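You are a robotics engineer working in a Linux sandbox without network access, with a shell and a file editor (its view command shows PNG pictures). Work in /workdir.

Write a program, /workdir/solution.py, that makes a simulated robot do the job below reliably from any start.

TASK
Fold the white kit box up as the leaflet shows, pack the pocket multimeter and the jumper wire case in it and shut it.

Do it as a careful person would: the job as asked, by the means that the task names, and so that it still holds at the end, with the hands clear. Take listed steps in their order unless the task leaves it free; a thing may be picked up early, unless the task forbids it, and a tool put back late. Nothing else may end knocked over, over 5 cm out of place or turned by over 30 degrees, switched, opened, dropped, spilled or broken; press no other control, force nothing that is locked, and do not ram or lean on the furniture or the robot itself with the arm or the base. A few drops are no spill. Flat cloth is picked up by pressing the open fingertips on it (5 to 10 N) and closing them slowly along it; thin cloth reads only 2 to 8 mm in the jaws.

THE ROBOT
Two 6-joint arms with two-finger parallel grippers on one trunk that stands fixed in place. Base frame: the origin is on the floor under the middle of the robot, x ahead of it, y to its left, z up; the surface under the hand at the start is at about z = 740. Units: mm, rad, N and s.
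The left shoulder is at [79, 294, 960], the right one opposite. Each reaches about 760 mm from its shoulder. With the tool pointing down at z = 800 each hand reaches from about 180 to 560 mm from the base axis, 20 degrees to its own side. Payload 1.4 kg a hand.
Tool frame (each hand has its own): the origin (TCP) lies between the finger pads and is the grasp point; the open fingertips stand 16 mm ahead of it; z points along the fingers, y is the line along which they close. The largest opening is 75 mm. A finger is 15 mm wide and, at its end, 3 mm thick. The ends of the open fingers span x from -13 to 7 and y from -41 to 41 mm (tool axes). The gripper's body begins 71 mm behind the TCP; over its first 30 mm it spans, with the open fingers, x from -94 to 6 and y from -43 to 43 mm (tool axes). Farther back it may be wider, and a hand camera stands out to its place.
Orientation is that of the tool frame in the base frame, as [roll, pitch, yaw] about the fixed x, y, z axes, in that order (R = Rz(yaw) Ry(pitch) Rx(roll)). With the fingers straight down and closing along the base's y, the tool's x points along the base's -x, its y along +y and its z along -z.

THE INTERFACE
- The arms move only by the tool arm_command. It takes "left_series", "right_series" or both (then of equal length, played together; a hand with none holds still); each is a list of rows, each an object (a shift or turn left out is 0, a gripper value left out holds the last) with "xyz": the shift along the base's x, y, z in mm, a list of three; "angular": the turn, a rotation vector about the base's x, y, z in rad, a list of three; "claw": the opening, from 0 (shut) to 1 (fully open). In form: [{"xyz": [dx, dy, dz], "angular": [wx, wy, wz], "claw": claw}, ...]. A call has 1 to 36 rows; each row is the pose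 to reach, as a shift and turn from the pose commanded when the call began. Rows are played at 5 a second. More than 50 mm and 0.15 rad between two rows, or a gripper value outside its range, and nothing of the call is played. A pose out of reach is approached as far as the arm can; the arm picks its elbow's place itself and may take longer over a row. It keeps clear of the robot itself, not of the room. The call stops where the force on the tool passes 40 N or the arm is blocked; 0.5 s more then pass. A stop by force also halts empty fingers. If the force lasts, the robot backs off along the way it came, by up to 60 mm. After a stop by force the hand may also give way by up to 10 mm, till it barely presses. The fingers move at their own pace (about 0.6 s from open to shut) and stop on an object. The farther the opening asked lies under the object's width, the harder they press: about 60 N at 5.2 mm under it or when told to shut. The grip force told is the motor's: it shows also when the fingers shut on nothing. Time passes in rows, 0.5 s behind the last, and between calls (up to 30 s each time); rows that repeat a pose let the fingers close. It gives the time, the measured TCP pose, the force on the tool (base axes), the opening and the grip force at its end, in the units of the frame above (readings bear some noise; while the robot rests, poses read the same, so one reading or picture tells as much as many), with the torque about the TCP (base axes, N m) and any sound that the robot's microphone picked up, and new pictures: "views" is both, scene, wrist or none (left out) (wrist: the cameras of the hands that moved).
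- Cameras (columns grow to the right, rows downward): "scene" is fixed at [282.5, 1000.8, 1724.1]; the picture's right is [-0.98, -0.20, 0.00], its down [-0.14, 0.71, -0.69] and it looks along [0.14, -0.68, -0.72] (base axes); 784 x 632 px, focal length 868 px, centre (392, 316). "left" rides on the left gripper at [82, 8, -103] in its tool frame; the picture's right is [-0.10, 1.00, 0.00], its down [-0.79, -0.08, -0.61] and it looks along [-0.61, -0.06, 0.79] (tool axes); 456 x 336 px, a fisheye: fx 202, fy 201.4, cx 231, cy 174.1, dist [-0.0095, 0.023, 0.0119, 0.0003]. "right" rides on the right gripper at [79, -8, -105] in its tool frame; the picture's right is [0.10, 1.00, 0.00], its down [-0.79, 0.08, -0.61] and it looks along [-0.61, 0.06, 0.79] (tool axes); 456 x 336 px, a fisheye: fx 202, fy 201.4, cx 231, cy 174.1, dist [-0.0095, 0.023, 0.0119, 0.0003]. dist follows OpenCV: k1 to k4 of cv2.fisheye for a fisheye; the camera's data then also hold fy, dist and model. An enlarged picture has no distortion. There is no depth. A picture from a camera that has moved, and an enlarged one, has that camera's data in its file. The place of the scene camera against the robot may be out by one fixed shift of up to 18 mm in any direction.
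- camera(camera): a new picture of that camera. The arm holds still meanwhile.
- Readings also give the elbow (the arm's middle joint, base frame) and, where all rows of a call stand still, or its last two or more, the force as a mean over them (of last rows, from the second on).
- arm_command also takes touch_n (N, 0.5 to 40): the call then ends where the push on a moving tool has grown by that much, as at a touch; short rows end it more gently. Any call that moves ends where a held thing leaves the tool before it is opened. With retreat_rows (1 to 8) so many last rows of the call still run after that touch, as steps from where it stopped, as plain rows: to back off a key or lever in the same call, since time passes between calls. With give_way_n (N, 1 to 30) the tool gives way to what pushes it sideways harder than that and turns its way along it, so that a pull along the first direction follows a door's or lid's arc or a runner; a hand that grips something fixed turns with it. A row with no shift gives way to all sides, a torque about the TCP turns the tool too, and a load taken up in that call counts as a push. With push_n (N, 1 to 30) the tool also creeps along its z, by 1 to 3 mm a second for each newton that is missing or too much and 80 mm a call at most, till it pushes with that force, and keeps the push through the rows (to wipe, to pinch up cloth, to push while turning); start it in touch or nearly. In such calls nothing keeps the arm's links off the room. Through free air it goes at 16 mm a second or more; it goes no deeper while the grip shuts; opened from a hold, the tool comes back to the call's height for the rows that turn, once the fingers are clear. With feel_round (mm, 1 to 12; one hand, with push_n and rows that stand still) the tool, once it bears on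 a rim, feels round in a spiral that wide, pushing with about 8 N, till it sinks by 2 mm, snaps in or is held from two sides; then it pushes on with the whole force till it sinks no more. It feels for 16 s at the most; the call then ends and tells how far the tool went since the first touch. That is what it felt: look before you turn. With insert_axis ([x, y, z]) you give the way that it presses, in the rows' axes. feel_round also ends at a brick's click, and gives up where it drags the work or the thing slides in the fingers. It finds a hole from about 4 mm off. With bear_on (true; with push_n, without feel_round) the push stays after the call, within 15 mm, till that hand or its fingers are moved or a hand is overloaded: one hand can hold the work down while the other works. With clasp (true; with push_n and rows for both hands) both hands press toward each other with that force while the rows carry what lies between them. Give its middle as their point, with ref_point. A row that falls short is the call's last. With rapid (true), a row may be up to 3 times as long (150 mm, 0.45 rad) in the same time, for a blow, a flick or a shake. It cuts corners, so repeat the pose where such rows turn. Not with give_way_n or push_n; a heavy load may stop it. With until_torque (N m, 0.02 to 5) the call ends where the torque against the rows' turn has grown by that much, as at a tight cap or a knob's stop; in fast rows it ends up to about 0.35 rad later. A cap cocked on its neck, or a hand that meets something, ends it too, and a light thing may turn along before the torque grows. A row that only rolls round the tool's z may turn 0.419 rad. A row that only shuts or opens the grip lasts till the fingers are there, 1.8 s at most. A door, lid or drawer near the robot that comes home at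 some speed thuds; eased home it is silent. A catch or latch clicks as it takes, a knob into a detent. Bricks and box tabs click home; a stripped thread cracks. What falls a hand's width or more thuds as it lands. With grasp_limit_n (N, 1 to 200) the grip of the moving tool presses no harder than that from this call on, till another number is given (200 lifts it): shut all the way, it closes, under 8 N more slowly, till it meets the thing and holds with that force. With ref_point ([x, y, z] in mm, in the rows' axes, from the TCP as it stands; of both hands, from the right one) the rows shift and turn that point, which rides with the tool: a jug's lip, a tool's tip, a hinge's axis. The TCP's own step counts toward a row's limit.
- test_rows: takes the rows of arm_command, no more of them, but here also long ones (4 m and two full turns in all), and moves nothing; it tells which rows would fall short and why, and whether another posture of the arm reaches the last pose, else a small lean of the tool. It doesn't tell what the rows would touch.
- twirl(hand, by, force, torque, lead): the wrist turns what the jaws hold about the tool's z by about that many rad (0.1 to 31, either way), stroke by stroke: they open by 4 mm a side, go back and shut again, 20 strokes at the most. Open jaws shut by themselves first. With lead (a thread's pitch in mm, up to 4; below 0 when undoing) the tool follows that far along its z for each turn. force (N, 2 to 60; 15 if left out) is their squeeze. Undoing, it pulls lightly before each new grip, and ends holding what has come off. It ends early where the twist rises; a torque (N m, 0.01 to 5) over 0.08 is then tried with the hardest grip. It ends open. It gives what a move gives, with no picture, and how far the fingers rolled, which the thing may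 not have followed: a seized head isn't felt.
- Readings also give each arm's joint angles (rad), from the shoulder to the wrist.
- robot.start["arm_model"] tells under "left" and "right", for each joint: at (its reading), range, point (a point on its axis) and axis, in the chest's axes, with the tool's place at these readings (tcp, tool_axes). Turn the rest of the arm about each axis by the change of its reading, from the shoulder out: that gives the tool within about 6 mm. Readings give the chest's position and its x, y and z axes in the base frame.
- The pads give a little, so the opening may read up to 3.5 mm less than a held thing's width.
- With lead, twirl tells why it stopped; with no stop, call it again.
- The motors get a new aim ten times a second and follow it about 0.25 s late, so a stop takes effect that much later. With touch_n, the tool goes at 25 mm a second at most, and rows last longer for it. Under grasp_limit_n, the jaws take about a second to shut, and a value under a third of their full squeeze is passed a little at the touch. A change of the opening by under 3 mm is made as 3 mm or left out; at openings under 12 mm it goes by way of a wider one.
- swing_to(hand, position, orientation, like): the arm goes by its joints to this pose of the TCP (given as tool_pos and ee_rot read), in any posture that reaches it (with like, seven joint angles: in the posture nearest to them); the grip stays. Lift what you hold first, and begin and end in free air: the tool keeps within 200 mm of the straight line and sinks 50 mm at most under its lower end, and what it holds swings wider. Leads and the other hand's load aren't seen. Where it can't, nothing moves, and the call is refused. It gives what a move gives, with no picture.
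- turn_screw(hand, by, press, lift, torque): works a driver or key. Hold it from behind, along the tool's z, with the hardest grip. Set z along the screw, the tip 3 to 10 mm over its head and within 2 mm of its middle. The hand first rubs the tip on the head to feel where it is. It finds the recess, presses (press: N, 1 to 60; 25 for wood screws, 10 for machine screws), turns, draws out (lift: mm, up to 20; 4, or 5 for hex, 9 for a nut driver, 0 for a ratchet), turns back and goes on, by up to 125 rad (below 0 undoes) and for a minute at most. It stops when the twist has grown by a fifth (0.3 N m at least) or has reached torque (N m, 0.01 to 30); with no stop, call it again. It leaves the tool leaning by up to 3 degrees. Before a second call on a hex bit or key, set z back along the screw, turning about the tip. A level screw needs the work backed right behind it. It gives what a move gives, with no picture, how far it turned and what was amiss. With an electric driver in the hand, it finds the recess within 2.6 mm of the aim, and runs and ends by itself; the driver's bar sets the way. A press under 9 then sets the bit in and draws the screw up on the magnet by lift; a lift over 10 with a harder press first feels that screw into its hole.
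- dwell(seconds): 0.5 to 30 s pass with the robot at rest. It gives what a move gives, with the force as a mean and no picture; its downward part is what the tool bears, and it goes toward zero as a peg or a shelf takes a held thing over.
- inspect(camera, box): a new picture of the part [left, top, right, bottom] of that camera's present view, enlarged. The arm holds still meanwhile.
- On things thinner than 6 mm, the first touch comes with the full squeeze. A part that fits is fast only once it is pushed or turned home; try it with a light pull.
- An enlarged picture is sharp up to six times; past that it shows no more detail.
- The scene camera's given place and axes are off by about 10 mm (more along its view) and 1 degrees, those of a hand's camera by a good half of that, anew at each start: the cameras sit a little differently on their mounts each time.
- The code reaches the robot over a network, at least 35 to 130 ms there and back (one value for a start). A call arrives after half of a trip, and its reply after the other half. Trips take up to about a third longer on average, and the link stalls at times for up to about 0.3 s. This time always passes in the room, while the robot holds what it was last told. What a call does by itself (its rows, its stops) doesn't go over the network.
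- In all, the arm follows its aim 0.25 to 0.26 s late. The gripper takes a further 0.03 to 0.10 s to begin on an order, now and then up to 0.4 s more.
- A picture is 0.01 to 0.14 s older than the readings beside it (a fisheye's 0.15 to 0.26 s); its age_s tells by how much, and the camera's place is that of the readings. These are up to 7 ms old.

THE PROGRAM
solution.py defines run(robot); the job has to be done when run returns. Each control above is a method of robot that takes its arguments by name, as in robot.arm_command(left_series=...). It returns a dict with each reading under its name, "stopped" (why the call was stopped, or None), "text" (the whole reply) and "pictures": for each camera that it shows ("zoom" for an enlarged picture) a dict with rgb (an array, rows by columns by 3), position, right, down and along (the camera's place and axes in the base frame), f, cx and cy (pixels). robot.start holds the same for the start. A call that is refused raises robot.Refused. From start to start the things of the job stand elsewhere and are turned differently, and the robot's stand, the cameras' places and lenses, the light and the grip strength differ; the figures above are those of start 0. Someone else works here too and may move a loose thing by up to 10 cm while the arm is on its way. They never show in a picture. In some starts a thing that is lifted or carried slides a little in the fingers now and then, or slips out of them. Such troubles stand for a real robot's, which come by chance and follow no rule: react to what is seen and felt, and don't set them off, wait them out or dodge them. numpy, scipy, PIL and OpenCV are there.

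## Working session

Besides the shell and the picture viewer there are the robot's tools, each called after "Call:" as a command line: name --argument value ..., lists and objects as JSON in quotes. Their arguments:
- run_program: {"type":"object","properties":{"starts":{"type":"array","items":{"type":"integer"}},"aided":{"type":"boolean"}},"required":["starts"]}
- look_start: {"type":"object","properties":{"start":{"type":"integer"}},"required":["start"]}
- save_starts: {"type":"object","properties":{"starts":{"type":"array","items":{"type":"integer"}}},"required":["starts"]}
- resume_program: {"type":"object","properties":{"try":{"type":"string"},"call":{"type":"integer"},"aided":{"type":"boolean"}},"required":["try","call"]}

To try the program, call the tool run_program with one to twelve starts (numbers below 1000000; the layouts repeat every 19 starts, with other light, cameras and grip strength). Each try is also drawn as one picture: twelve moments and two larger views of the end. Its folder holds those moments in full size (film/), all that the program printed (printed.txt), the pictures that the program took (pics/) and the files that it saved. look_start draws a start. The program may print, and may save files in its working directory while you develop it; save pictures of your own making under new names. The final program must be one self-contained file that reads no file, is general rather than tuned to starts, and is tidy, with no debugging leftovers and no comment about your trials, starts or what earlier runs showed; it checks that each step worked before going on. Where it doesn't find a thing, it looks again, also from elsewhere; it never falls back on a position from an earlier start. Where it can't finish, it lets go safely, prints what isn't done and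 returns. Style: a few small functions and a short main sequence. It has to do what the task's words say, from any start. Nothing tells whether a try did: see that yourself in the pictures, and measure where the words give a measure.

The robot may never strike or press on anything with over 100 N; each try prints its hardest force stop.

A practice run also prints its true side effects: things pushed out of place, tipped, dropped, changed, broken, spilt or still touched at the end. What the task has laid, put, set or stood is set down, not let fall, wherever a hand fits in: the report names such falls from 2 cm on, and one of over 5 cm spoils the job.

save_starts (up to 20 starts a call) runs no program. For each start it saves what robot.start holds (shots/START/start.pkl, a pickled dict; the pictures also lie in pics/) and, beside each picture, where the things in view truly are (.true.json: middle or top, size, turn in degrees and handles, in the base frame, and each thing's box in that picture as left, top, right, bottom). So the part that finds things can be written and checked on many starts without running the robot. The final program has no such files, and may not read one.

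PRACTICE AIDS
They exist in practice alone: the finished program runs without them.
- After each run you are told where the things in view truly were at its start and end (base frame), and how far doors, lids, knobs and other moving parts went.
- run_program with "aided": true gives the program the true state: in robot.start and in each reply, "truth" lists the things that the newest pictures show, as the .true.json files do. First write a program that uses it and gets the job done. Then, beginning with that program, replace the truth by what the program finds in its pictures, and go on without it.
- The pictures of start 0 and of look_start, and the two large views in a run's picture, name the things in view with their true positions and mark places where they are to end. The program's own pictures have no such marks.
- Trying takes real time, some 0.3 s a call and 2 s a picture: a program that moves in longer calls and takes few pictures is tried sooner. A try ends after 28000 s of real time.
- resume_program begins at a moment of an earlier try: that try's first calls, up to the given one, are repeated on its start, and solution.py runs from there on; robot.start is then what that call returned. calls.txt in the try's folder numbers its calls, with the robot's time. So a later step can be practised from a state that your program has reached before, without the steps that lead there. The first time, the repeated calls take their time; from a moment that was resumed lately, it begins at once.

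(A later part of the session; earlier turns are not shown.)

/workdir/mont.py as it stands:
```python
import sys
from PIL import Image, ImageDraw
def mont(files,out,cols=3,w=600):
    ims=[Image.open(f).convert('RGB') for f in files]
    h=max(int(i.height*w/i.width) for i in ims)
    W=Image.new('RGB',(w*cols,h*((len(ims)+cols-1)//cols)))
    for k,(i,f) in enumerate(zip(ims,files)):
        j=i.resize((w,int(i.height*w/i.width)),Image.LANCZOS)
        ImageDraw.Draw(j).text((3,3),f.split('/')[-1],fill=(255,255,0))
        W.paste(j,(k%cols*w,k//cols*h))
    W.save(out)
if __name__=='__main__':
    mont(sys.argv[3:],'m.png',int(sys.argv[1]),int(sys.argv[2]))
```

```bash
cd /workdir; cat src/a_geometry.py src/b_motion.py
```

```text
import contextlib
import itertools
import re
from typing import NamedTuple

import cv2
import numpy as np
from scipy.linalg import block_diag
from scipy.optimize import least_squares
from scipy.spatial.distance import cdist
from scipy.spatial.transform import Rotation

X, Y, Z = np.eye(3)
TABLE = 740.0
HANDS = ('left', 'right')


class Failed(Exception):
    """A step did not work."""


class NoRoom(Failed):
    """The arms cannot do a step where the things lie now."""


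# ---------------------------------------------------------------- poses

def unit(v):
    return np.asarray(v, float) / np.linalg.norm(v)


def cross(a, b):
    return np.array([a[1] * b[2] - a[2] * b[1], a[2] * b[0] - a[0] * b[2], a[0] * b[1] - a[1] * b[0]])


def rotation(vector):
    return cv2.Rodrigues(np.asarray(vector, float))[0]


def rotvec(matrix):
    return Rotation.from_matrix(matrix).as_rotvec()


def pose(axes=np.eye(3), place=(0, 0, 0)):
    T = np.eye(4)
    T[:3, :3], T[:3, 3] = axes, place
    return T


def inverse(T):
    return pose(T[:3, :3].T, -T[:3, :3].T @ T[:3, 3])


def apply(T, points):
    return np.asarray(points, float) @ T[:3, :3].T + T[:3, 3]


def shift(*offset):
    return pose(place=offset)


def turn(axis, degrees, about=(0, 0, 0)):
    R = rotation(np.radians(degrees) * np.asarray(axis, float))
    return pose(R, about - R @ about)


def on_table(x, y, yaw):
    return shift(x, y, TABLE) @ turn(Z, yaw)


def heading(T):
    return np.degrees(np.arctan2(T[1, 0], T[0, 0]))


def blend(A, B, share):
    turned = rotation(rotvec(B[:3, :3] @ A[:3, :3].T) * share)
    return pose(turned @ A[:3, :3], A[:3, 3] + (B[:3, 3] - A[:3, 3]) * share)


def ray(degrees):
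    return np.array([np.cos(np.radians(degrees)), np.sin(np.radians(degrees)), 0])


def pointing(azimuth, tilt, roll):
    """Tool axes: the fingers point down, with the wrist tilted toward the azimuth."""
    return (turn(ray(azimuth + 90), tilt) @ turn(Z, azimuth + roll) @ turn(Y, 180))[:3, :3]


# ---------------------------------------------------------------- the arms

SIDE = {'left': 1, 'right': -1}
UPPER_ARM, FOREARM, FOREARM_BEND, WRIST_LINK, HAND_LENGTH, HAND_OFFSET = 264.0, 252.2, 0.2402, 74.1, 166.0, 44.5
JOINT_RANGE = np.array([[-2.58, 3.01], [-1.53, 2.05], [0.45, 3.05], [-1.535, 1.535], [0.04, 3.10], [-2.05, 2.05]])
JOINT_STIFFNESS = np.array([70, 70, 70, 10, 10, 10]) * 1e3  # N mm per rad
TIP = np.array([-1.5, 0, 16])  # between the fingertips, in the tool frame
WIDEST = 75.0
FIRM = 55  # a limit on the squeeze that lets the gripper use its whole strength, in N


def shoulder(hand):
    return np.array([60, 300 * SIDE[hand], 960.0])


def joints_for(hand, T):
    """Joint angles for a tool pose. The elbow is stretched, and so out of its range, where the pose is too far."""
    x, z = T[:3, 0], T[:3, 2]
    wrist = T[:3, 3] - HAND_LENGTH * z - HAND_OFFSET * x - shoulder(hand)
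    outward = unit(wrist * (1, 1, 0))
    across = cross(Z, outward)
    link = unit(z - (z @ across) * across)
    fore = wrist - WRIST_LINK * link
    reach, height = fore @ outward - 20, fore[2]
    cosine = (reach ** 2 + height ** 2 - UPPER_ARM ** 2 - FOREARM ** 2) / (2 * UPPER_ARM * FOREARM)
    elbow = np.arccos(np.clip(cosine, -1, 1))
    lift = np.arctan2(reach, height) - np.arctan2(FOREARM * np.sin(elbow), UPPER_ARM + FOREARM * np.cos(elbow))
    pitch = np.arctan2(link @ outward, link[2]) % (2 * np.pi)
    x0 = cross(across, link)
    return np.array([-SIDE[hand] * np.arctan2(outward[1], outward[0]), lift, elbow + FOREARM_BEND,
                     pitch - lift - elbow - FOREARM_BEND, np.pi / 2 + SIDE[hand] * np.arcsin(z @ across),
                     -SIDE[hand] * np.arctan2(x @ cross(z, x0), x @ x0)])


def chain(hand, q):
    """The tool pose at these joint angles, with the joints' axes and a point on each."""
    side = SIDE[hand]
    outward = np.array([np.cos(q[0]), -side * np.sin(q[0]), 0])
    across = cross(Z, outward)
    upper, fore, link = (outward * np.sin(a) + Z * np.cos(a) for a in (q[1], q[1] + q[2] - FOREARM_BEND, q[1:4].sum()))
    points = shoulder(hand) + np.cumsum(
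        [0 * Z, 20 * outward, UPPER_ARM * upper, FOREARM * fore, WRIST_LINK * link, 0 * Z], 0)
    z = link * np.sin(q[4]) - side * across * np.cos(q[4])
    x0 = cross(across, link)
    x = x0 * np.cos(q[5]) - side * cross(z, x0) * np.sin(q[5])
    T = pose(np.array([x, cross(z, x), z]).T, points[5] + HAND_LENGTH * z + HAND_OFFSET * x)
    return T, np.array([-side * Z, across, across, across, -side * x0, -side * z]), points


def footing(hand, errors):
    """How an arm's foot is displaced. Its errors are six joint angles, a shift and two tilts."""
    return shift(*shoulder(hand) + errors[6:9]) @ pose(rotation([*errors[9:], 0])) @ shift(*-shoulder(hand))


def true_pose(hand, reading, errors):
    return footing(hand, errors) @ chain(hand, joints_for(hand, reading) + errors[:6])[0]


FINGER_BALLS = np.array([(x, radius, z, radius) for z, radius, xs in (
    (14.4, 1.6, (-7, -1.5, 4)), (6, 2.6, (-11, -4, 3)), (-3, 3.6, (-16, -7, 2.5)), (-14, 4.8, (-23, -11, 1)),
    (-27, 6.2, (-32, -16, 0)), (-42, 8, (-50, -25, -2)), (-58, 11, (-85, -65, -45, -25, -4))) for x in xs])
HAND_BALLS = np.array([(x, y, -80, 10) for x in (-85, -58, -31, -4) for y in (-34, 0, 34)]
                      + [(-44.5, 0, z, 31) for z in (-112, -140, -170)] + [(-82, 0, -100, 15), (92, 0, -115, 20)]
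                      + [(x, 0, -115, 10) for x in (0, 25, 50)])
FINGERTIP_BALLS = 24  # so many of the first balls are the part of the fingers that works on things
GRIPPER_BALLS = 2 * len(FINGER_BALLS) + len(HAND_BALLS)


def arm_fingers(width):
    finger = FINGER_BALLS + (0, width / 2, 0, 0)
    return np.hstack([finger, finger * (1, -1, 1, 1)]).reshape(-1, 4)


def arm_balls(hand, q, width):
    """The arm as balls (x, y, z, radius), from the fingertips to the shoulder."""
    T, axes, points = chain(hand, q)
    balls = np.vstack([arm_fingers(width), HAND_BALLS])
    balls[:, :3] = apply(T, balls[:, :3])
    motor = SIDE[hand] * axes[4]
    links = [(*points[4] + 42 * motor, 33), (*points[4] + 65 * motor, 33),
             (*(points[3] + points[4]) / 2 + 38 * motor, 30), (*points[3], 40), (*points[2], 50)]
    links += [(*points[3] + (points[2] - points[3]) * s, 36) for s in (0.16, 0.32, 0.48, 0.64, 0.8)]
    links += [(*points[2] + (points[1] - points[2]) * s, 38) for s in (0.2, 0.4, 0.6)]
    return np.vstack([balls, links])


class Block(NamedTuple):
    name: str
    frame: np.ndarray
    low: tuple
    high: tuple

    def gaps(self, balls):
        local = (balls[:, :3] - self.frame[:3, 3]) @ self.frame[:3, :3]
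        beyond = np.maximum(self.low - local, local - self.high)
        return np.linalg.norm(np.maximum(beyond, 0), axis=1) + np.minimum(beyond.max(1), 0) - balls[:, 3]

    def grown(self, margin):
        return self._replace(low=np.subtract(self.low, margin), high=np.add(self.high, margin))

    def covers(self, eye, points):
        """Whether the block lies between the eye and these points."""
        start, ways = apply(inverse(self.frame), eye), (points - eye) @ self.frame[:3, :3] + 1e-9
        a, b = (self.low - start) / ways, (self.high - start) / ways
        return np.maximum(np.minimum(a, b).max(-1), 0) < np.minimum(np.maximum(a, b).min(-1), 1)


STAND = (Block('beam', pose(), (-110, -430, 790), (140, 430, 880)), Block('pole', pose(), (-90, -40, 0), (-10, 40, 1800)))
TABLE_TOP = Block('table', pose(), (0, -2000, 0), (2000, 2000, TABLE))


# ---------------------------------------------------------------- the box
# Its frame lies under the middle of the base: y points to the lid, x to the right side.

CARD = 3.0


def mirrored(outline):
    return [(-x, y) for x, y in outline[::-1]]


def symmetric(half):
    return half + mirrored(half)


class Panel(NamedTuple):
    parent: str
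    axis: tuple
    pivot: tuple
    outline: list


SIDE_WALL = [(96.6, -78.2), (143.5, -78.2), (143.5, 78.2), (96.6, 78.2)]
FRONT_EAR = [(98.8, -78.2), (98.8, -137.1), (131.0, -137.1), (141.4, -116.5), (141.4, -78.2)]
BACK_EAR = [(99.5, 78.2), (141.5, 78.2), (141.5, 112.7), (131.2, 132.4), (99.5, 132.4)]
WING = [(91.8, 134.8), (98.3, 136), (106.7, 141.2), (113.6, 149), (122.4, 163.3), (129.9, 178.5), (129.9, 259.9),
        (91.8, 275.3)]
SLOT = [(34.7, -76.8), (70.9, -76.8), (70.9, -72.5), (34.7, -72.5)]
PANELS = {
    'base': Panel(None, None, None, symmetric([(96.6, -81.6), (96.6, 81.6)])),
    'right side': Panel('base', -Y, (96.6, 0), SIDE_WALL),
    'left side': Panel('base', Y, (-96.6, 0), mirrored(SIDE_WALL)),
    'right front ear': Panel('right side', -X, (96.6, -78.2), FRONT_EAR),
    'left front ear': Panel('left side', -X, (-96.6, -78.2), mirrored(FRONT_EAR)),
    'right back ear': Panel('right side', X, (96.6, 78.2), BACK_EAR),
    'left back ear': Panel('left side', X, (-96.6, 78.2), mirrored(BACK_EAR)),
    'front wall': Panel('base', -X, (0, -81.6), symmetric([(97, -128.5), (97, -81.6)])),
    'wall top': Panel('front wall', -X, (0, -128.5), symmetric([(93, -135.3), (93, -128.5)])),
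    'inner wall': Panel('wall top', -X, (0, -135.3), symmetric(
        [(35.5, -179), (37, -182), (69, -182), (70.5, -179), (89.7, -179), (92.8, -135.3)])),
    'back wall': Panel('base', X, (0, 81.6), symmetric([(96.4, 81.6), (96.4, 128.7)])),
    'lid': Panel('back wall', X, (0, 128.7), symmetric([(92.5, 128.7), (92.5, 281.7)])),
    'right lid wing': Panel('lid', -Y, (91.8, 281.7), WING),
    'left lid wing': Panel('lid', Y, (-91.8, 281.7), mirrored(WING)),
    'lid flap': Panel('lid', X, (0, 281.7), symmetric([(86.5, 281.7), (75, 320)])),
}


class Box:
    """Where the box lies and how far each crease is folded, in degrees."""

    def __init__(self, frame, angles=None):
        self.frame = frame
        self.angles = {**dict.fromkeys(list(PANELS)[1:], 0.0), **(angles or {})}
        self.frames = {'base': frame}
        for name, angle in self.angles.items():
            panel = PANELS[name]
            self.frames[name] = self.frames[panel.parent] @ turn(panel.axis, angle, np.r_[panel.pivot, CARD / 2])

    def folded(self, angles):
        return Box(self.frame, {**self.angles, **angles})

    @property
    def laid(self):
        """The box with its lid down on the table, as it is under a hand's press."""
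        return self.folded({'back wall': 0, 'lid': 0})

    def crease(self, name):
        """A crease's frame: x runs out along the unfolded panel, y is the way it folds, z is its axis."""
        panel = PANELS[name]
        return self.frames[panel.parent] @ pose(np.array([cross(Z, panel.axis), Z, panel.axis]).T,
                                                (*panel.pivot, CARD / 2))

    def blocks(self, moving=()):
        """The panels as obstacles, but for the moving ones and what hangs on them."""
        left_out, blocks = set(moving), []
        for name, panel in PANELS.items():
            if name in left_out or panel.parent in left_out:
                left_out.add(name)
            else:
                blocks.append(Block(name, self.frames[name], (*np.min(panel.outline, 0), 0),
                                    (*np.max(panel.outline, 0), CARD)))
        return blocks

    def sweep(self, name, angles):
        """The blocks that a panel and what hangs on it pass through as it is folded to these angles."""
        fixed = {block.name for block in self.blocks([name])}
        return [block for angle in angles for block in self.folded({name: angle}).blocks() if block.name not in fixed]


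# ---------------------------------------------------------------- what is believed

ARM_ERRORS = np.r_[np.radians([0, 0.5, 0.4, 0, 0, 0]), 0, 0, -4, np.radians([0, -1.1])]
ARM_DOUBTS = np.r_[np.radians([0.4, 0.6, 0.6, 2.5, 1.5, 3]), 10, 2.5, 3, np.radians([0.25, 0.4])]
JOINT_SLACK = np.radians([0.12, 0.12, 0.12, 0.3, 0.3, 0.3])  # what differs from one posture to the next
ARM_PART, PLACE_PART = {'left': slice(0, 11), 'right': slice(11, 22)}, [22, 23, 24]
CREASE_PART = {name: 25 + k for k, name in enumerate(list(PANELS)[1:])}


def believed_box(values):
    return Box(on_table(*values[PLACE_PART]), {name: values[k] for name, k in CREASE_PART.items()})


class Belief:
    """The arms' errors, the box's place and the creases' angles, as a mean and its covariance."""

    def __init__(self):
        self.update(np.r_[ARM_ERRORS, ARM_ERRORS, np.zeros(17)],
                    np.diag(np.r_[ARM_DOUBTS, ARM_DOUBTS, np.full(17, 0.2)] ** 2))

    def update(self, mean, spread):
        self.mean, self.spread, self.box = mean, spread, believed_box(mean)

    def errors(self, hand):
        return self.mean[ARM_PART[hand]].copy()

    def reset(self, parts, values, doubts):
        mean, spread = self.mean.copy(), self.spread.copy()
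        mean[parts] = values
        spread[parts, :] = spread[:, parts] = 0
        spread[parts, parts] = np.square(doubts)
        self.update(mean, spread)

    def expect(self, angles, doubt=8):
        self.reset([CREASE_PART[name] for name in angles], list(angles.values()), doubt)

    def unsettle_lid(self):
        """Allow for a lid that has sprung up once to rest at another height."""
        if self.box.angles['back wall'] > 2:
            self.expect({name: self.box.angles[name] for name in ('back wall', 'lid')}, 4)

    def loosen(self):
        """Allow for the box having slid a little, and for its folds having crept."""
        self.spread += np.diag(np.r_[np.zeros(22), 3, 3, 1, 0.015 * self.mean[25:]] ** 2)


# ---------------------------------------------------------------- moving

class Step(NamedTuple):
    """Where a hand is truly to be, how wide open, and with what force it is to push there."""
    pose: np.ndarray
    width: float
    force: np.ndarray = np.zeros(3)
    at: np.ndarray = TIP

    def moved(self, offset):
        return self._replace(pose=shift(*offset) @ self.pose)

    def lifted(self, height):
        return Step(shift(0, 0, height) @ self.pose, self.width, at=self.at)

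    def back(self, distance):
        return Step(self.pose @ shift(0, 0, -distance), self.width)

    def toward(self, other, share):
        return Step(blend(self.pose, other.pose, share),
                    *(a + (b - a) * share for a, b in zip(self[1:], other[1:])))


def other(hand):
    return HANDS[hand == 'left']


def parked(hand):
    return Step(chain(hand, np.array([-0.6, 0.0, 1.55, 1.3, np.pi / 2, 0]))[0], WIDEST)


def stride(A, B, pace):
    """How many rows it takes from one pose to the next at so many mm a row."""
    angle = np.linalg.norm(rotvec(B[:3, :3] @ A[:3, :3].T))
    return max(np.linalg.norm(B[:3, 3] - A[:3, 3]), 310 * angle) / pace


def apart(bulk, other_bulk):
    """The room between two arms, the lesser of that in their true and in their commanded postures."""
    pairs = zip(*(b[:, :, FINGERTIP_BALLS:].reshape(2, -1, 4) for b in (bulk, other_bulk)))
    return min((cdist(a[:, :3], b[:, :3]) - a[:, 3:] - b[:, 3]).min() for a, b in pairs) - 8


class Arm:
    def __init__(self, hand, reply):
        self.hand = hand
        self.errors = ARM_ERRORS
        self.mount = None  # the camera's frame in the tool's
        self.trim = np.zeros(6)  # what is added to the command against the joints' friction
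        self.read(reply)
        self.command = self.reading
        self.step = Step(self.pose, WIDEST)

    def read(self, reply):
        turned = Rotation.from_euler('xyz', reply[self.hand + '_ee_rot']).as_matrix()
        self.reading = pose(turned, reply[self.hand + '_tool_pos'])
        self.width, self.joints = reply[self.hand + '_gripper_width'], reply[self.hand + '_joint angles']

    @property
    def pose(self):
        return true_pose(self.hand, self.reading, self.errors)

    def give(self, step):
        """How far the soft joints give under the step's force, and how far the tool then lags and turns."""
        T, axes, points = chain(self.hand, joints_for(self.hand, step.pose))
        give = np.cross(axes, apply(T, step.at) - points) @ step.force / JOINT_STIFFNESS
        return give, np.linalg.norm(give @ np.cross(axes, T[:3, 3] - points)), np.linalg.norm(give @ axes)

    def strain(self, step):
        """The joints' give, cut back to what is allowed, and what share of that the step asks for."""
        if not step.force.any():
            return np.zeros(6), 0
        give, lag, angle = self.give(step)
        share = max(lag / 145, angle / 0.42, np.abs(give).max() / 0.26)
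        return give / max(share, 1), share

    def softness(self, step):
        """An arm that lags far under little force is stopped as blocked. What share of that lag the step asks for."""
        return max((self.give(step)[1] - 3.7 * np.linalg.norm(step.force)) / 42, self.strain(step)[1], 1)

    def aim(self, step):
        """The joint angles to command so that the arm truly rests at the step's pose under the step's force."""
        q = joints_for(self.hand, inverse(footing(self.hand, self.errors)) @ step.pose)
        return q - self.errors[:6] + self.strain(step)[0]

    def command_for(self, step):
        return chain(self.hand, np.clip(self.aim(step) + self.trim, *(JOINT_RANGE + (0.01, -0.01)).T))[0]

    def postures(self, steps):
        """The joint angles at the steps: as they truly will be, and as they are commanded."""
        return np.array([[joints_for(self.hand, step.pose) for step in steps], [self.aim(step) for step in steps]])

    def bulk(self, steps, postures=None, width=None):
        return np.array([[arm_balls(self.hand, q, width or step.width) for q, step in zip(angles, steps)]
                         for angles in (self.postures(steps) if postures is None else postures)])


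class Rig:
    """The robot's two arms and what they must keep clear of."""

    def __init__(self, robot):
        self.robot = robot
        self.arms = {hand: Arm(hand, robot.start) for hand in HANDS}
        self.belief = Belief()
        self.things = {}  # blocks, by name
        self.faces = {}  # the patterns on the items' tops
        self.astray = set()  # the items that have to be looked for
        self.table = None  # the corners of its top
        self.worker = 'left'  # the hand that last came to the box
        self.leads = dict.fromkeys(PANELS, 0.0)  # how much harder a finger is to push inward on each panel
        self.clicks = 0

    @property
    def box(self):
        return self.belief.box

    def note(self, reply):
        for arm in self.arms.values():
            arm.read(reply)
        self.clicks += ''.join(re.findall('heard.*', reply['text'])).count('click')
        debug_reply(self, reply)
        return reply

    def wait(self, seconds):
        self.note(self.robot.dwell(seconds=seconds))

    def play(self, hand, steps, pace=10, rest=0, squeeze=None):
        """Lead a hand through the steps at so many mm a row. Returns what a stop has left of them."""
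        arm, rows = self.arms[hand], []
        last, command = arm.step, arm.command
        for step in steps:
            count = int(max(stride(last.pose, step.pose, pace), stride(command, arm.command_for(step), pace))) + 1
            for i in range(count):
                between = last.toward(step, (i + 1) / count)
                aim = arm.command_for(between)
                parts = int(stride(command, aim, 45)) + 1
                rows += [(blend(command, aim, (k + 1) / parts), between) for k in range(parts)]
                command = aim
            last = step
        rows += rows[-1:] * rest
        options = {'grasp_limit_n': squeeze} if squeeze else {}
        for first in range(0, len(rows), 36):
            part = rows[first:first + 36]
            series = [{'xyz': (T[:3, 3] - arm.command[:3, 3]).tolist(),
                       'angular': rotvec(T[:3, :3] @ arm.command[:3, :3].T).tolist(),
                       'claw': float(np.clip(step.width / WIDEST, 0, 1))} for T, step in part]
            reply = self.note(self.robot.arm_command(**{hand + '_series': series}, **options))
            arm.command, arm.step = part[-1]
            if reply['stopped'] or 'out of reach' in reply['text']:
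                debug_stop(self, hand, reply, part)
                row = re.search(r'row (\d+)', reply['stopped'] or '')
                left = [step for _, step in rows[first + (min(int(row[1]), len(part)) - 1 if row else 0):]]
                arm.trim = np.zeros(6)
                self.anchor(hand, left[0].width if reply['stopped'] else arm.step.width)
                if reply['stopped']:
                    self.resume(other(hand))
                elif np.linalg.norm(left[-1].force) < 1.5 and stride(arm.pose, left[-1].pose, 20) < 1:
                    break
                return left
        return []

    def anchor(self, hand, width):
        """After a stop the commanded pose is not known. Command the pose that is read."""
        arm = self.arms[hand]
        arm.command, arm.step = arm.reading, Step(arm.pose, width)
        with contextlib.suppress(self.robot.Refused):
            self.note(self.robot.swing_to(
                hand=hand, position=arm.reading[:3, 3].tolist(), like=list(arm.joints),
                orientation=Rotation.from_matrix(arm.reading[:3, :3]).as_euler('xyz').tolist()))

    def resume(self, hand):
        """A stop slackens both arms. Bring the one that stood still back to its step and its force."""
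        step = self.arms[hand].step
        self.anchor(hand, step.width)
        self.move(hand, [step], pace=20)

    def move(self, hand, steps, **options):
        """As play, but it takes the way up again after a stop, with less force."""
        for _ in range(4):
            steps = [step._replace(force=0.85 * step.force) for step in self.play(hand, steps, **options)]
            if not steps:
                return
        raise Failed(f'the {hand} hand is held up')

    def settle(self, hand, within=1.0):
        """Lead the command on till the hand has truly come to its step."""
        arm = self.arms[hand]
        for _ in range(3):
            if stride(arm.pose, arm.step.pose, within) < 1:
                break
            arm.trim = np.clip(arm.trim + joints_for(hand, arm.step.pose) - joints_for(hand, arm.pose), -0.15, 0.15)
            self.move(hand, [arm.step], pace=20, rest=1)

    def grip(self, hand, width, squeeze=FIRM):
        self.move(hand, [self.arms[hand].step._replace(width=width)], rest=2, squeeze=squeeze)
        return self.arms[hand].width

    def clearance(self, hand, steps, box=None, moving=(), working=True, mate=None, but=(), also=()):
        """The least room, in mm, that the arm has at these steps from its joints' ends and from all around."""
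        arm, rest = self.arms[hand], self.arms[other(hand)]
        postures = arm.postures(steps)
        angles = postures.reshape(-1, 6)
        room = {'joints': 150 * np.minimum(angles - JOINT_RANGE[:, 0], JOINT_RANGE[:, 1] - angles).min()}
        room['strain'] = np.interp(max(arm.strain(step)[1] for step in steps), (0.9, 1.1, 1.45, 2), (25, 6, 0, -30))
        if min(room.values()) > -10:
            both = arm.bulk(steps, postures)
            room['arm'] = apart(both, rest.bulk([rest.step]) if mate is None else mate)
            wide = arm.bulk(steps, np.linspace(*postures, 3), WIDEST).reshape(-1, 4)
            room['stand'] = min(block.gaps(wide).min() - 24 for block in STAND)
            bulk = both[0, :, FINGERTIP_BALLS if working else 0:].reshape(-1, 4)
            for block in [TABLE_TOP, *(box or self.box).blocks(moving), *also]:
                room[block.name] = min(2 * block.gaps(bulk).min(), room.get(block.name, np.inf))
            for name, block in self.things.items():
                if name not in but:
                    room[name] = block.gaps(both[0].reshape(-1, 4)).min() - 8
        self.tightest = min(room, key=room.get)
        return room[self.tightest]

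    def alone(self, hand, steps, **options):
        """The clearance with the other arm parked."""
        return self.clearance(hand, steps, mate=self.arms[other(hand)].bulk([parked(other(hand))]), **options)

    def let_go(self, hand):
        """If a hand is pressing on something, lift it off."""
        step = self.arms[hand].step
        if step.force.any():
            self.give_way(other(hand), [step.lifted(60)])
            self.move(hand, [step.lifted(0), step.lifted(60)], pace=20)

    def give_way(self, hand, steps):
        """Park a hand if it is idle and in the way of the other one's steps. Returns whether it was."""
        in_way = self.idle(hand) and apart(self.arms[other(hand)].bulk(steps), self.arms[hand].bulk([self.arms[hand].step])) < 12
        if in_way:
            self.move(hand, self.way_to(hand, parked(hand))[0], pace=42)
        return in_way

    def way_to(self, hand, goal):
        """The lowest way through free air that has room enough, or else the one with the most, and that room."""
        start = self.arms[hand].step
        ends = min(self.clearance(hand, [start, goal], working=False), 16)
        home, best = joints_for(hand, parked(hand).pose), (None, -np.inf)
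        for lift, homeward in sorted(itertools.product((0, 50, 100, 150), (0, 0.3, 0.6, 1)), key=lambda w: w[0] + 200 * w[1]):
            a, b = (joints_for(hand, step.moved(lift * Z).pose) for step in (start, goal))
            middle = (a + b) / 2 * (1 - homeward) + home * homeward
            arc = [*np.linspace(a, middle, 6, endpoint=False), *np.linspace(middle, b, 7)]
            way = [Step(chain(hand, q)[0], goal.width) for q in arc]
            way = [start.moved(lift / 2 * Z)] + way + [goal.moved(lift / 2 * Z), goal]
            best = max(best, (way, self.clearance(hand, way, working=False)), key=lambda pair: pair[1])
            if best[1] > ends - 2:
                break
        return thinned([start] + best[0], 40), best[1]

    def travel(self, hand, goal):
        """Bring a hand to a step through free air."""
        self.let_go(hand)
        arm = self.arms[hand]
        arm.trim, arm.errors = np.zeros(6), self.belief.errors(hand)
        way, room = self.way_to(hand, goal)
        if self.give_way(other(hand), way):
            way, room = self.way_to(hand, goal)
        debug_travel(self, hand, way, room)
        self.move(hand, way, pace=42)

    def idle(self, hand):
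        return not self.arms[hand].step.force.any()

    def park(self, hand):
        if stride(self.arms[hand].step.pose, parked(hand).pose, 10) > 1:
            self.travel(hand, parked(hand))


def thinned(steps, pace):
    """The steps after the first, without those that lie less than a row apart."""
    kept = steps[:1]
    for step, following in zip(steps[1:], steps[2:]):
        if stride(kept[-1].pose, following.pose, pace) > 1:
            kept.append(step)
    return kept[1:] + steps[-1:]


def best_of(what, options, room_of):
    """The option that leaves the most room, less what it costs. Options are pairs of cost and choice."""
    best = (-np.inf, -np.inf, None)
    for cost, option in sorted(options, key=lambda pair: pair[0]):
        if 20 - cost <= best[0]:
            break
        room = room_of(option)
        merit = np.interp(room, (-100, -2, 0, 6, 20), (-2000, -1000, -30, 6, 20)) - cost
        if merit > best[0]:
            best = merit, room, option
    debug_plan(what, best[2], room_of)
    if best[1] < -2:
        raise NoRoom(f'no room to {what}')
    return best[2]
```

```bash
cd /workdir; ls pics | head -30; ls dev; ls runs | tail -20; tail -60 runs/102_start58/log.txt
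```

```text
__pycache__
aid.py
armmodel.py
body.py
build.py
cal.py
ck_carried.pkl
ck_ears.pkl
ck_flaps.pkl
ck_front.pkl
ck_held.pkl
ck_latched.pkl
ck_lid.pkl
ck_nipped.pkl
ck_parked.pkl
ck_propped.pkl
ck_rolled.pkl
ck_sides.pkl
ck_squeezed.pkl
ck_upright.pkl
collfit.py
collfit2.py
d5.pkl
dry.py
dry2.py
ed.py
fake.py
fingers.py
fit0.py
handeye.py
kin.py
lib.py
map.py
model.py
mounts.pkl
nipsum.py
old_clamp.py
old_lever.py
old_lever2.py
old_nip.py
old_nip2.py
refine.py
regress.py
replay.py
s_back.py
s_flaps.py
s_shoehorn.py
scan.py
shot.py
solution_101_12of12.py
spheres.pkl
src_076
src_084
src_089
src_093
src_094
src_095
src_096
src_100
src_101
states
steps.py
stiff.py
t.py
t2.py
views.pkl
views.py
wfit.py
wingsum.py
wopt.py
wpost.npy
wsim.py
x15.py
x_nip.py
x_nip2.py
096_start71
096_start74
096_start79
097_start57
098_start64
099_start57
100_start57
101_start100
101_start101
101_start102
101_start103
101_start104
101_start105
101_start106
101_start107
101_start108
101_start109
101_start110
101_start111
102_start58
 [985.9]  closed l [125. 206.6 -8.8][ 69. 206.4 -4.5] e[-3.6 -1.7 -7.8][-0.1 0.7 0.2] w56.1 F[ 6 -1 25] t[0 0 0 0 0 0] 
 [995.5] rocked l [ 68.2 209. -5.5][ 68.2 209. -5.5] e[-29.7 0.8 -16.3][-0.3 6.6 0.5] w0.0 F[-1 -1 26] t[0 0 0 0 0 0] | d-1,1,0.2 wt=81 bw=0 l=-0
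 [1009.1]  closed l [123.9 207.8 -8.8][ 71.2 207.5 -4.5] e[-3. -0.4 -7.8][-0.2 0.9 0.3] w52.9 F[ 5 0 24] t[0 0 0 0 0 0] 
 [1019.2] rocked l [117.9 207.2 7.3][ 70.4 207.1 -5. ] e[-5.1 -0.7 -9.8][-1. 1.7 -0.2] w49.1 F[ 4 0 23] t[0 0 0 0 0 0] | d-1,1,0.2 wt=81 bw=0 l=-0 rlw=26
 [1032.8]  closed l [121.3 207.1 -8.4][ 73.2 206.6 -4.5] e[-3.3 -1.3 -7.6][-0.1 1. 0.5] w48.3 F[ 8 -1 25] t[0 0 0 1 0 0] 
 [1044.4] rocked l [116.7 207. 9.4][ 84.5 206.8 -4.6] e[ 2.1 -1. -12. ][-1.2 -0.1 -0.2] w35.1 F[ 3 0 18] t[0 0 0 1 0 0] | d-1,1,0.2 wt=81 bw=0 l=-0 rlw=37
 [1058.4]  closed l [122. 206.7 -8.3][ 70.1 206.4 -4.2] e[-4.5 -1.6 -7.4][-0.3 0.9 0.3] w52.1 F[ 5 1 24] t[0 0 0 0 0 0] 
 [1070.0] rocked l [115.1 206.7 9.4][ 83.8 206.5 -4.3] e[ 0.9 -1.3 -11.9][-1.2 -0.2 -0.1] w34.2 F[ 4 0 19] t[0 0 0 0 0 0] | d-1,0,0.2 wt=81 bw=0 l=-0 rlw=46
 plan bend the right lid wing left 80 0 -1 18.0 leaflet
 look 44 170/188s1 374,57,1.9 rs=91 ls=91 rfe=90 lfe=88 rbe=86 lbe=86 fw=92 wt=76 iw=100 bw=4 l=-3 rlw=19 lfp=77 | d-1,1,0.2 wt=81 rlw=22
 [1091.6]  pinched l [ 91.6 208.9 27.1][ 89.5 208.9 27.3] e[-3.4 1.3 -7. ][0.1 0.9 0.1] w2.1 F[ 3 0 -1] t 
 [1095.8] in l [ 76.4 209.9 20.7][ 63.5 209.8 12.4] e[-1.8 1.6 -3. ][0.1 0.2 0.3] w15.3 F[4 0 0] t | d-1,2,0.8 wt=81 rlw=123
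 lead [-27.7  -5.7  76.8] -0.6
 [1108.6] peak l [ 64.1 211.3 0.6][ 42.4 211.3 0.5] e[-10.1 2.9 -6.7][0.8 1.8 0.1] w21.7 F[ 2 0 13] t | d-2,2,1.0 wt=81 bw=0 l=-0 rlw=172
 plan look z[0.0,-0.0,-1.0]x[-0.03,1.0,-0.0] 25.0 strain
[1114.8] #45 bend right lid wing 194/194s2 194/194s0 > bw=11 l=-1 rlw=104 374,58,2.9 | d-2,2,-0.1 wt=81 rlw=172
 plan move the box . right side left 0 0 -1 25.0 strain
 look 46 177/194s1 376,58,2.6 rs=91 ls=92 rfe=90 lfe=88 rbe=86 lbe=90 fw=90 wt=77 iw=100 bw=11 l=-1 rlw=104 lfp=77 | d-3,2,0.1 wt=81
 plan look z[-0.0,-0.0,-1.0]x[0.03,1.0,-0.0] 21.1 joints
[1149.7] #47 carried 166/168s1 168/169s1 > lbe=89 383,55,-1.3 | d-2,4,0.1 wt=81
 plan raise the left lid wing left lid wing left -80 0 1 24 6 12.7 stand
 plan hold the box z[0.02,0.71,-0.71]x[-1.0,0.02,-0.0] 25.0 strain
 look 48 159/187s2 382,58,-1.2 rs=91 ls=91 rfe=90 lfe=88 rbe=87 lbe=89 fw=91 wt=77 iw=100 bw=11 l=-1 rlw=104 lfp=77 | d-1,1,-0.0 wt=81
 [1185.2]  closed l [-80.1 207.9 -0.9][-129.5 208.4 -3.4] e[-3.8 0.1 -3.2][-0.7 0.7 -0.5] w49.4 F[-7 0 20] t[ 0 -1 0 0 0 0] 
 [1195.0] rocked l [-80.4 207.6 -1.2][-125.5 208. 12.2] e[-3.2 -0.4 -5.7][-0.2 0.3 -0.5] w47.0 F[-6 -1 20] t[ 0 -1 0 0 0 0] | d-1,0,-0.0 wt=81 bw=0 llw=25
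 [1208.0]  closed l [-79.9 206.5 -0.8][-128.9 207. -3.5] e[-3.4 -1.3 -3.2][-0.6 0.5 -0.6] w49.1 F[-6 0 19] t[ 0 -1 0 0 0 0] 
 [1220.4] rocked l [-92.5 206.6 -0.3][-124.3 206.8 14.7] e[-9.4 -1.4 -7.5][-0.5 1.9 -0.1] w35.1 F[-3 0 18] t[ 0 -1 0 0 0 0] | d-1,0,-0.0 wt=81 bw=0 llw=37
 [1233.4]  closed l [-79.4 206.7 -0.9][-127.7 207.2 -3.5] e[-2.6 -1.1 -3.3][-0.3 0.6 -0.7] w48.4 F[-6 2 20] t[0 0 0 1 0 0] 
 [1245.8] rocked l [-91.5 207.2 -0.6][-122.8 207.5 14.1] e[-8.2 -0.8 -7.9][-0.4 1.8 -0.3] w34.6 F[-3 -1 17] t[0 0 0 1 0 0] | d-1,-0,-0.1 wt=81 bw=0 llw=46
 plan bend the left lid wing left -65 0 -1 25.0 strain
STOP 1254.8  ['; short by 2.0 mm and 0.122 rad)'] 12/26 q [ 15  -7 143  38  95   4] dq [ 0 -1  0  0  1  7] gap 3 F [0 0 1]
STOP 1260.4  ['; short by 1.0 mm and 0.105 rad)'] 21/35 q [ 15  -7 143  38  95   4] dq [-1  0  0  0  0  5] gap 2 F [ 0 -1  0]
STOP 1266.2  ['; short by 1.0 mm and 0.087 rad)'] 22/36 q [ 15  -7 143  38  95   4] dq [0 0 0 0 0 4] gap 2 F [ 0 -1  0]
STOP 1271.2  ['; short by 3.0 mm and 0.157 rad)'] 22/36 q [ 15  -7 143  38  95   4] dq [-1  0  0  0  0  8] gap 2 F [0 0 1]
PRINT Trying again, as the left hand is held up.
 plan look z[-0.0,-0.0,-1.0]x[0.02,1.0,-0.0] 25.0 strain
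[1281.3] #49 bend left lid wing 139/140s2 137/138s1 > bw=7 llw=20 381,55,-1.4 | d-1,2,0.2 wt=80 bw=4
 plan raise the left lid wing left lid wing left -80 0 1 24 6 11.5 stand
 plan hold the box z[0.02,0.71,-0.71]x[-1.0,0.02,-0.0] 24.1 stand
 look 50 149/176s2 382,57,-1.1 rs=90 ls=91 rfe=90 lfe=88 rbe=87 lbe=89 fw=92 wt=77 iw=100 bw=5 l=-2 rlw=104 llw=18 lfp=77 | d-2,-0,-0.1 wt=80 llw=22
 [1301.4]  closed l [-79. 206.6 -0.5][-126.6 207.2 -3.1] e[-1.9 -1.1 -2.9][-0.7 0.5 -0.8] w47.7 F[-6 1 19] t[0 0 0 0 0 0] 
 [1312.3] rocked l [-91.3 207.5 -0.4][-123. 207.8 9.8] e[-7.1 -0.5 -6.5][-0.4 1.5 -0.4] w33.3 F[-6 0 18] t[0 0 0 0 0 0] | d-2,-0,-0.1 wt=80 bw=0 llw=46
 [1324.6]  closed l [-79.6 206.8 -0.4][-126.5 207.1 -3.1] e[-2.1 -1.1 -2.9][-0.6 0.4 -0.4] w47.0 F[-7 0 21] t[0 0 0 0 0 0] 
 [1337.0] rocked l [-91.4 206.6 -0.4][-121.5 207. 13.1] e[-7.7 -1.2 -8.2][-0.8 0.9 -0.3] w33.0 F[-3 0 20] t[0 0 0 0 0 0] | d-1,-0,-0.0 wt=80 bw=0 llw=53
 [1349.9]  closed l [-78. 206.3 -0.3][-124.9 206.5 -3. ] e[-0.5 -1.7 -2.7][-0.3 0.4 -0.3] w47.0 F[-5 1 17] t[0 0 0 0 0 0] 
 [1363.1] rocked l [-90.9 206.1 -0.3][-119. 206.5 12.6] e[-6.1 -1.8 -8.5][-0.5 1.3 -0.5] w30.9 F[-3 2 18] t[0 0 0 0 0 0] | d-1,-0,-0.0 wt=80 bw=0 llw=59
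 plan bend the left lid wing left -65 0 -1 25.0 strain
 look 51 93/94s1 382,55,-1.3 rs=90 ls=91 rfe=90 lfe=88 rbe=87 lbe=89 fw=92 wt=77 iw=100 bw=3 l=-1 rlw=103 llw=30 lfp=77 | d-1,1,0.0 wt=80
 [1388.4]  pinched l [-93.8 210.4 28.8][-91.3 210.3 29.1] e[ 1.1 0.9 -1. ][ 0.3 -0.4 0. ] w2.5 F[-2 0 -1] t 
 [1392.6] in l [-77.6 211. 22.9][-64.4 211. 14.4] e[ 0.8 0.8 -0.9][-0.1 -0.1 -0.1] w15.7 F[-4 0 3] t | d-1,1,-0.2 wt=80 llw=122
 lead [-24.2  -4.4 -62.5] -0.6
 [1405.0] peak l [-67.8 212.6 2.7][-45.5 212.7 2.5] e[ 6.7 2.2 -4.5][ 0.7 -1.5 0.1] w22.3 F[ 0 -1 11] t | d-1,1,-0.3 wt=80 bw=0 llw=172
 plan look z[-0.0,-0.0,-1.0]x[0.02,1.0,-0.0] 25.0 strain
[1415.0] #52 bend left lid wing 133/134s1 133/134s0 > llw=102 383,53,-1.9 | d-1,2,0.3 wt=80
 plan raise the lid right lid wing left 40 38 1 25.0 strain
 plan hold the box z[0.01,0.42,-0.91]x[0.8,-0.55,-0.24] 21.7 left side
 look 53 118/118s1 383,53,-1.8 rs=91 ls=91 rfe=90 lfe=88 rbe=86 lbe=89 fw=92 wt=77 iw=100 bw=7 l=-1 rlw=104 llw=103 lfp=76 | d-2,2,0.2 wt=80
 [1456.3] peak l [ 83.6 109.1 151. ][ 85.5 108.7 151.2] e[ 0.5 0.5 -0.2][-0.3 -0.3 0.2] w2.0 F[-2 2 0] t | d-1,2,-0.0 wt=80 bw=61 l=5
 plan look z[-0.01,-0.26,-0.97]x[0.03,0.97,-0.26] 25.0 strain
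[1468.4] #54 raise_lid back wall 174/175s3 174/175s1 > bw=11 383,52,-2.1 | d-2,3,0.3 wt=80 rlw=102
```

```bash
cd /workdir; ls runs/101_start100 runs/101_start100/pics | head -40; ls *.png shots | head -40; grep -il leaflet *.txt *.md 2>/dev/null; cat shots/0/*scene*.true.json 2>/dev/null | head -60
```

```text
runs/101_start100:
calls.txt
film
film.png
pics
printed.txt
solution.py

runs/101_start100/pics:
000_left.json
000_left.png
000_right.json
000_right.png
000_scene.json
000_scene.png
005_left.json
005_left.png
008_left.json
008_left.png
012_left.json
012_left.png
016_left.json
016_left.png
020_left.json
020_left.png
025_right.json
025_right.png
029_right.json
029_right.png
033_right.json
033_right.png
036_right.json
036_right.png
040_right.json
040_right.png
046_left.json
046_left.png
101_left.json
101_left.png
122_left.json
all_scene.png
m.png
m2.png
rect.png

shots:
0
1
10
11
12
13
14
15
16
17
18
2
3
4
5
6
7
8
9
```

View /workdir/start0/pics/000_scene.png

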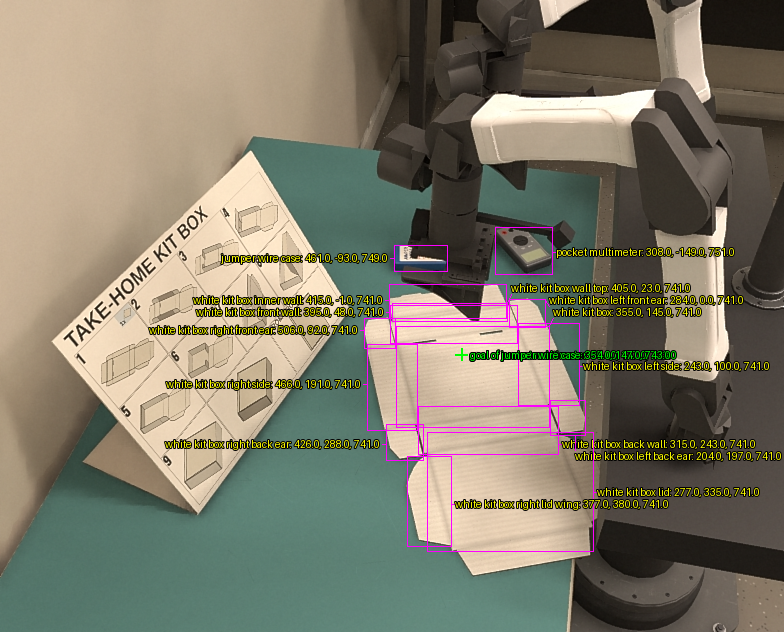

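```bash
cd /workdir; ls runs/*/pics/*zoom*.png 2>/dev/null | head; ls /tmp/*.png | head -50
```

```text
runs/002_start0/pics/001_zoom.png
runs/002_start0/pics/002_zoom.png
runs/002_start0/pics/003_zoom.png
runs/002_start0/pics/004_zoom.png
runs/002_start0/pics/005_zoom.png
runs/002_start0/pics/006_zoom.png
runs/002_start0/pics/007_zoom.png
runs/003_start15/pics/001_zoom.png
runs/003_start15/pics/002_zoom.png
runs/003_start15/pics/003_zoom.png
/tmp/face59.png
/tmp/face61.png
```

```bash
cd /workdir; python mont.py 3 1500 runs/002_start0/pics/00[1-7]_zoom.png runs/003_start15/pics/00[1-2]_zoom.png
```

```text
(no output)
```

View /workdir/m.png

```text
read_image /workdir/m.png failed: ret.returncode=1, ret.stderr=b'convert: the picture is 4500x3627 pixels; each side may be at most 4096\n'
```

```bash
cd /workdir; python mont.py 3 520 runs/002_start0/pics/00[1-7]_zoom.png runs/003_start15/pics/00[1-2]_zoom.png
```

```text
(no output)
```

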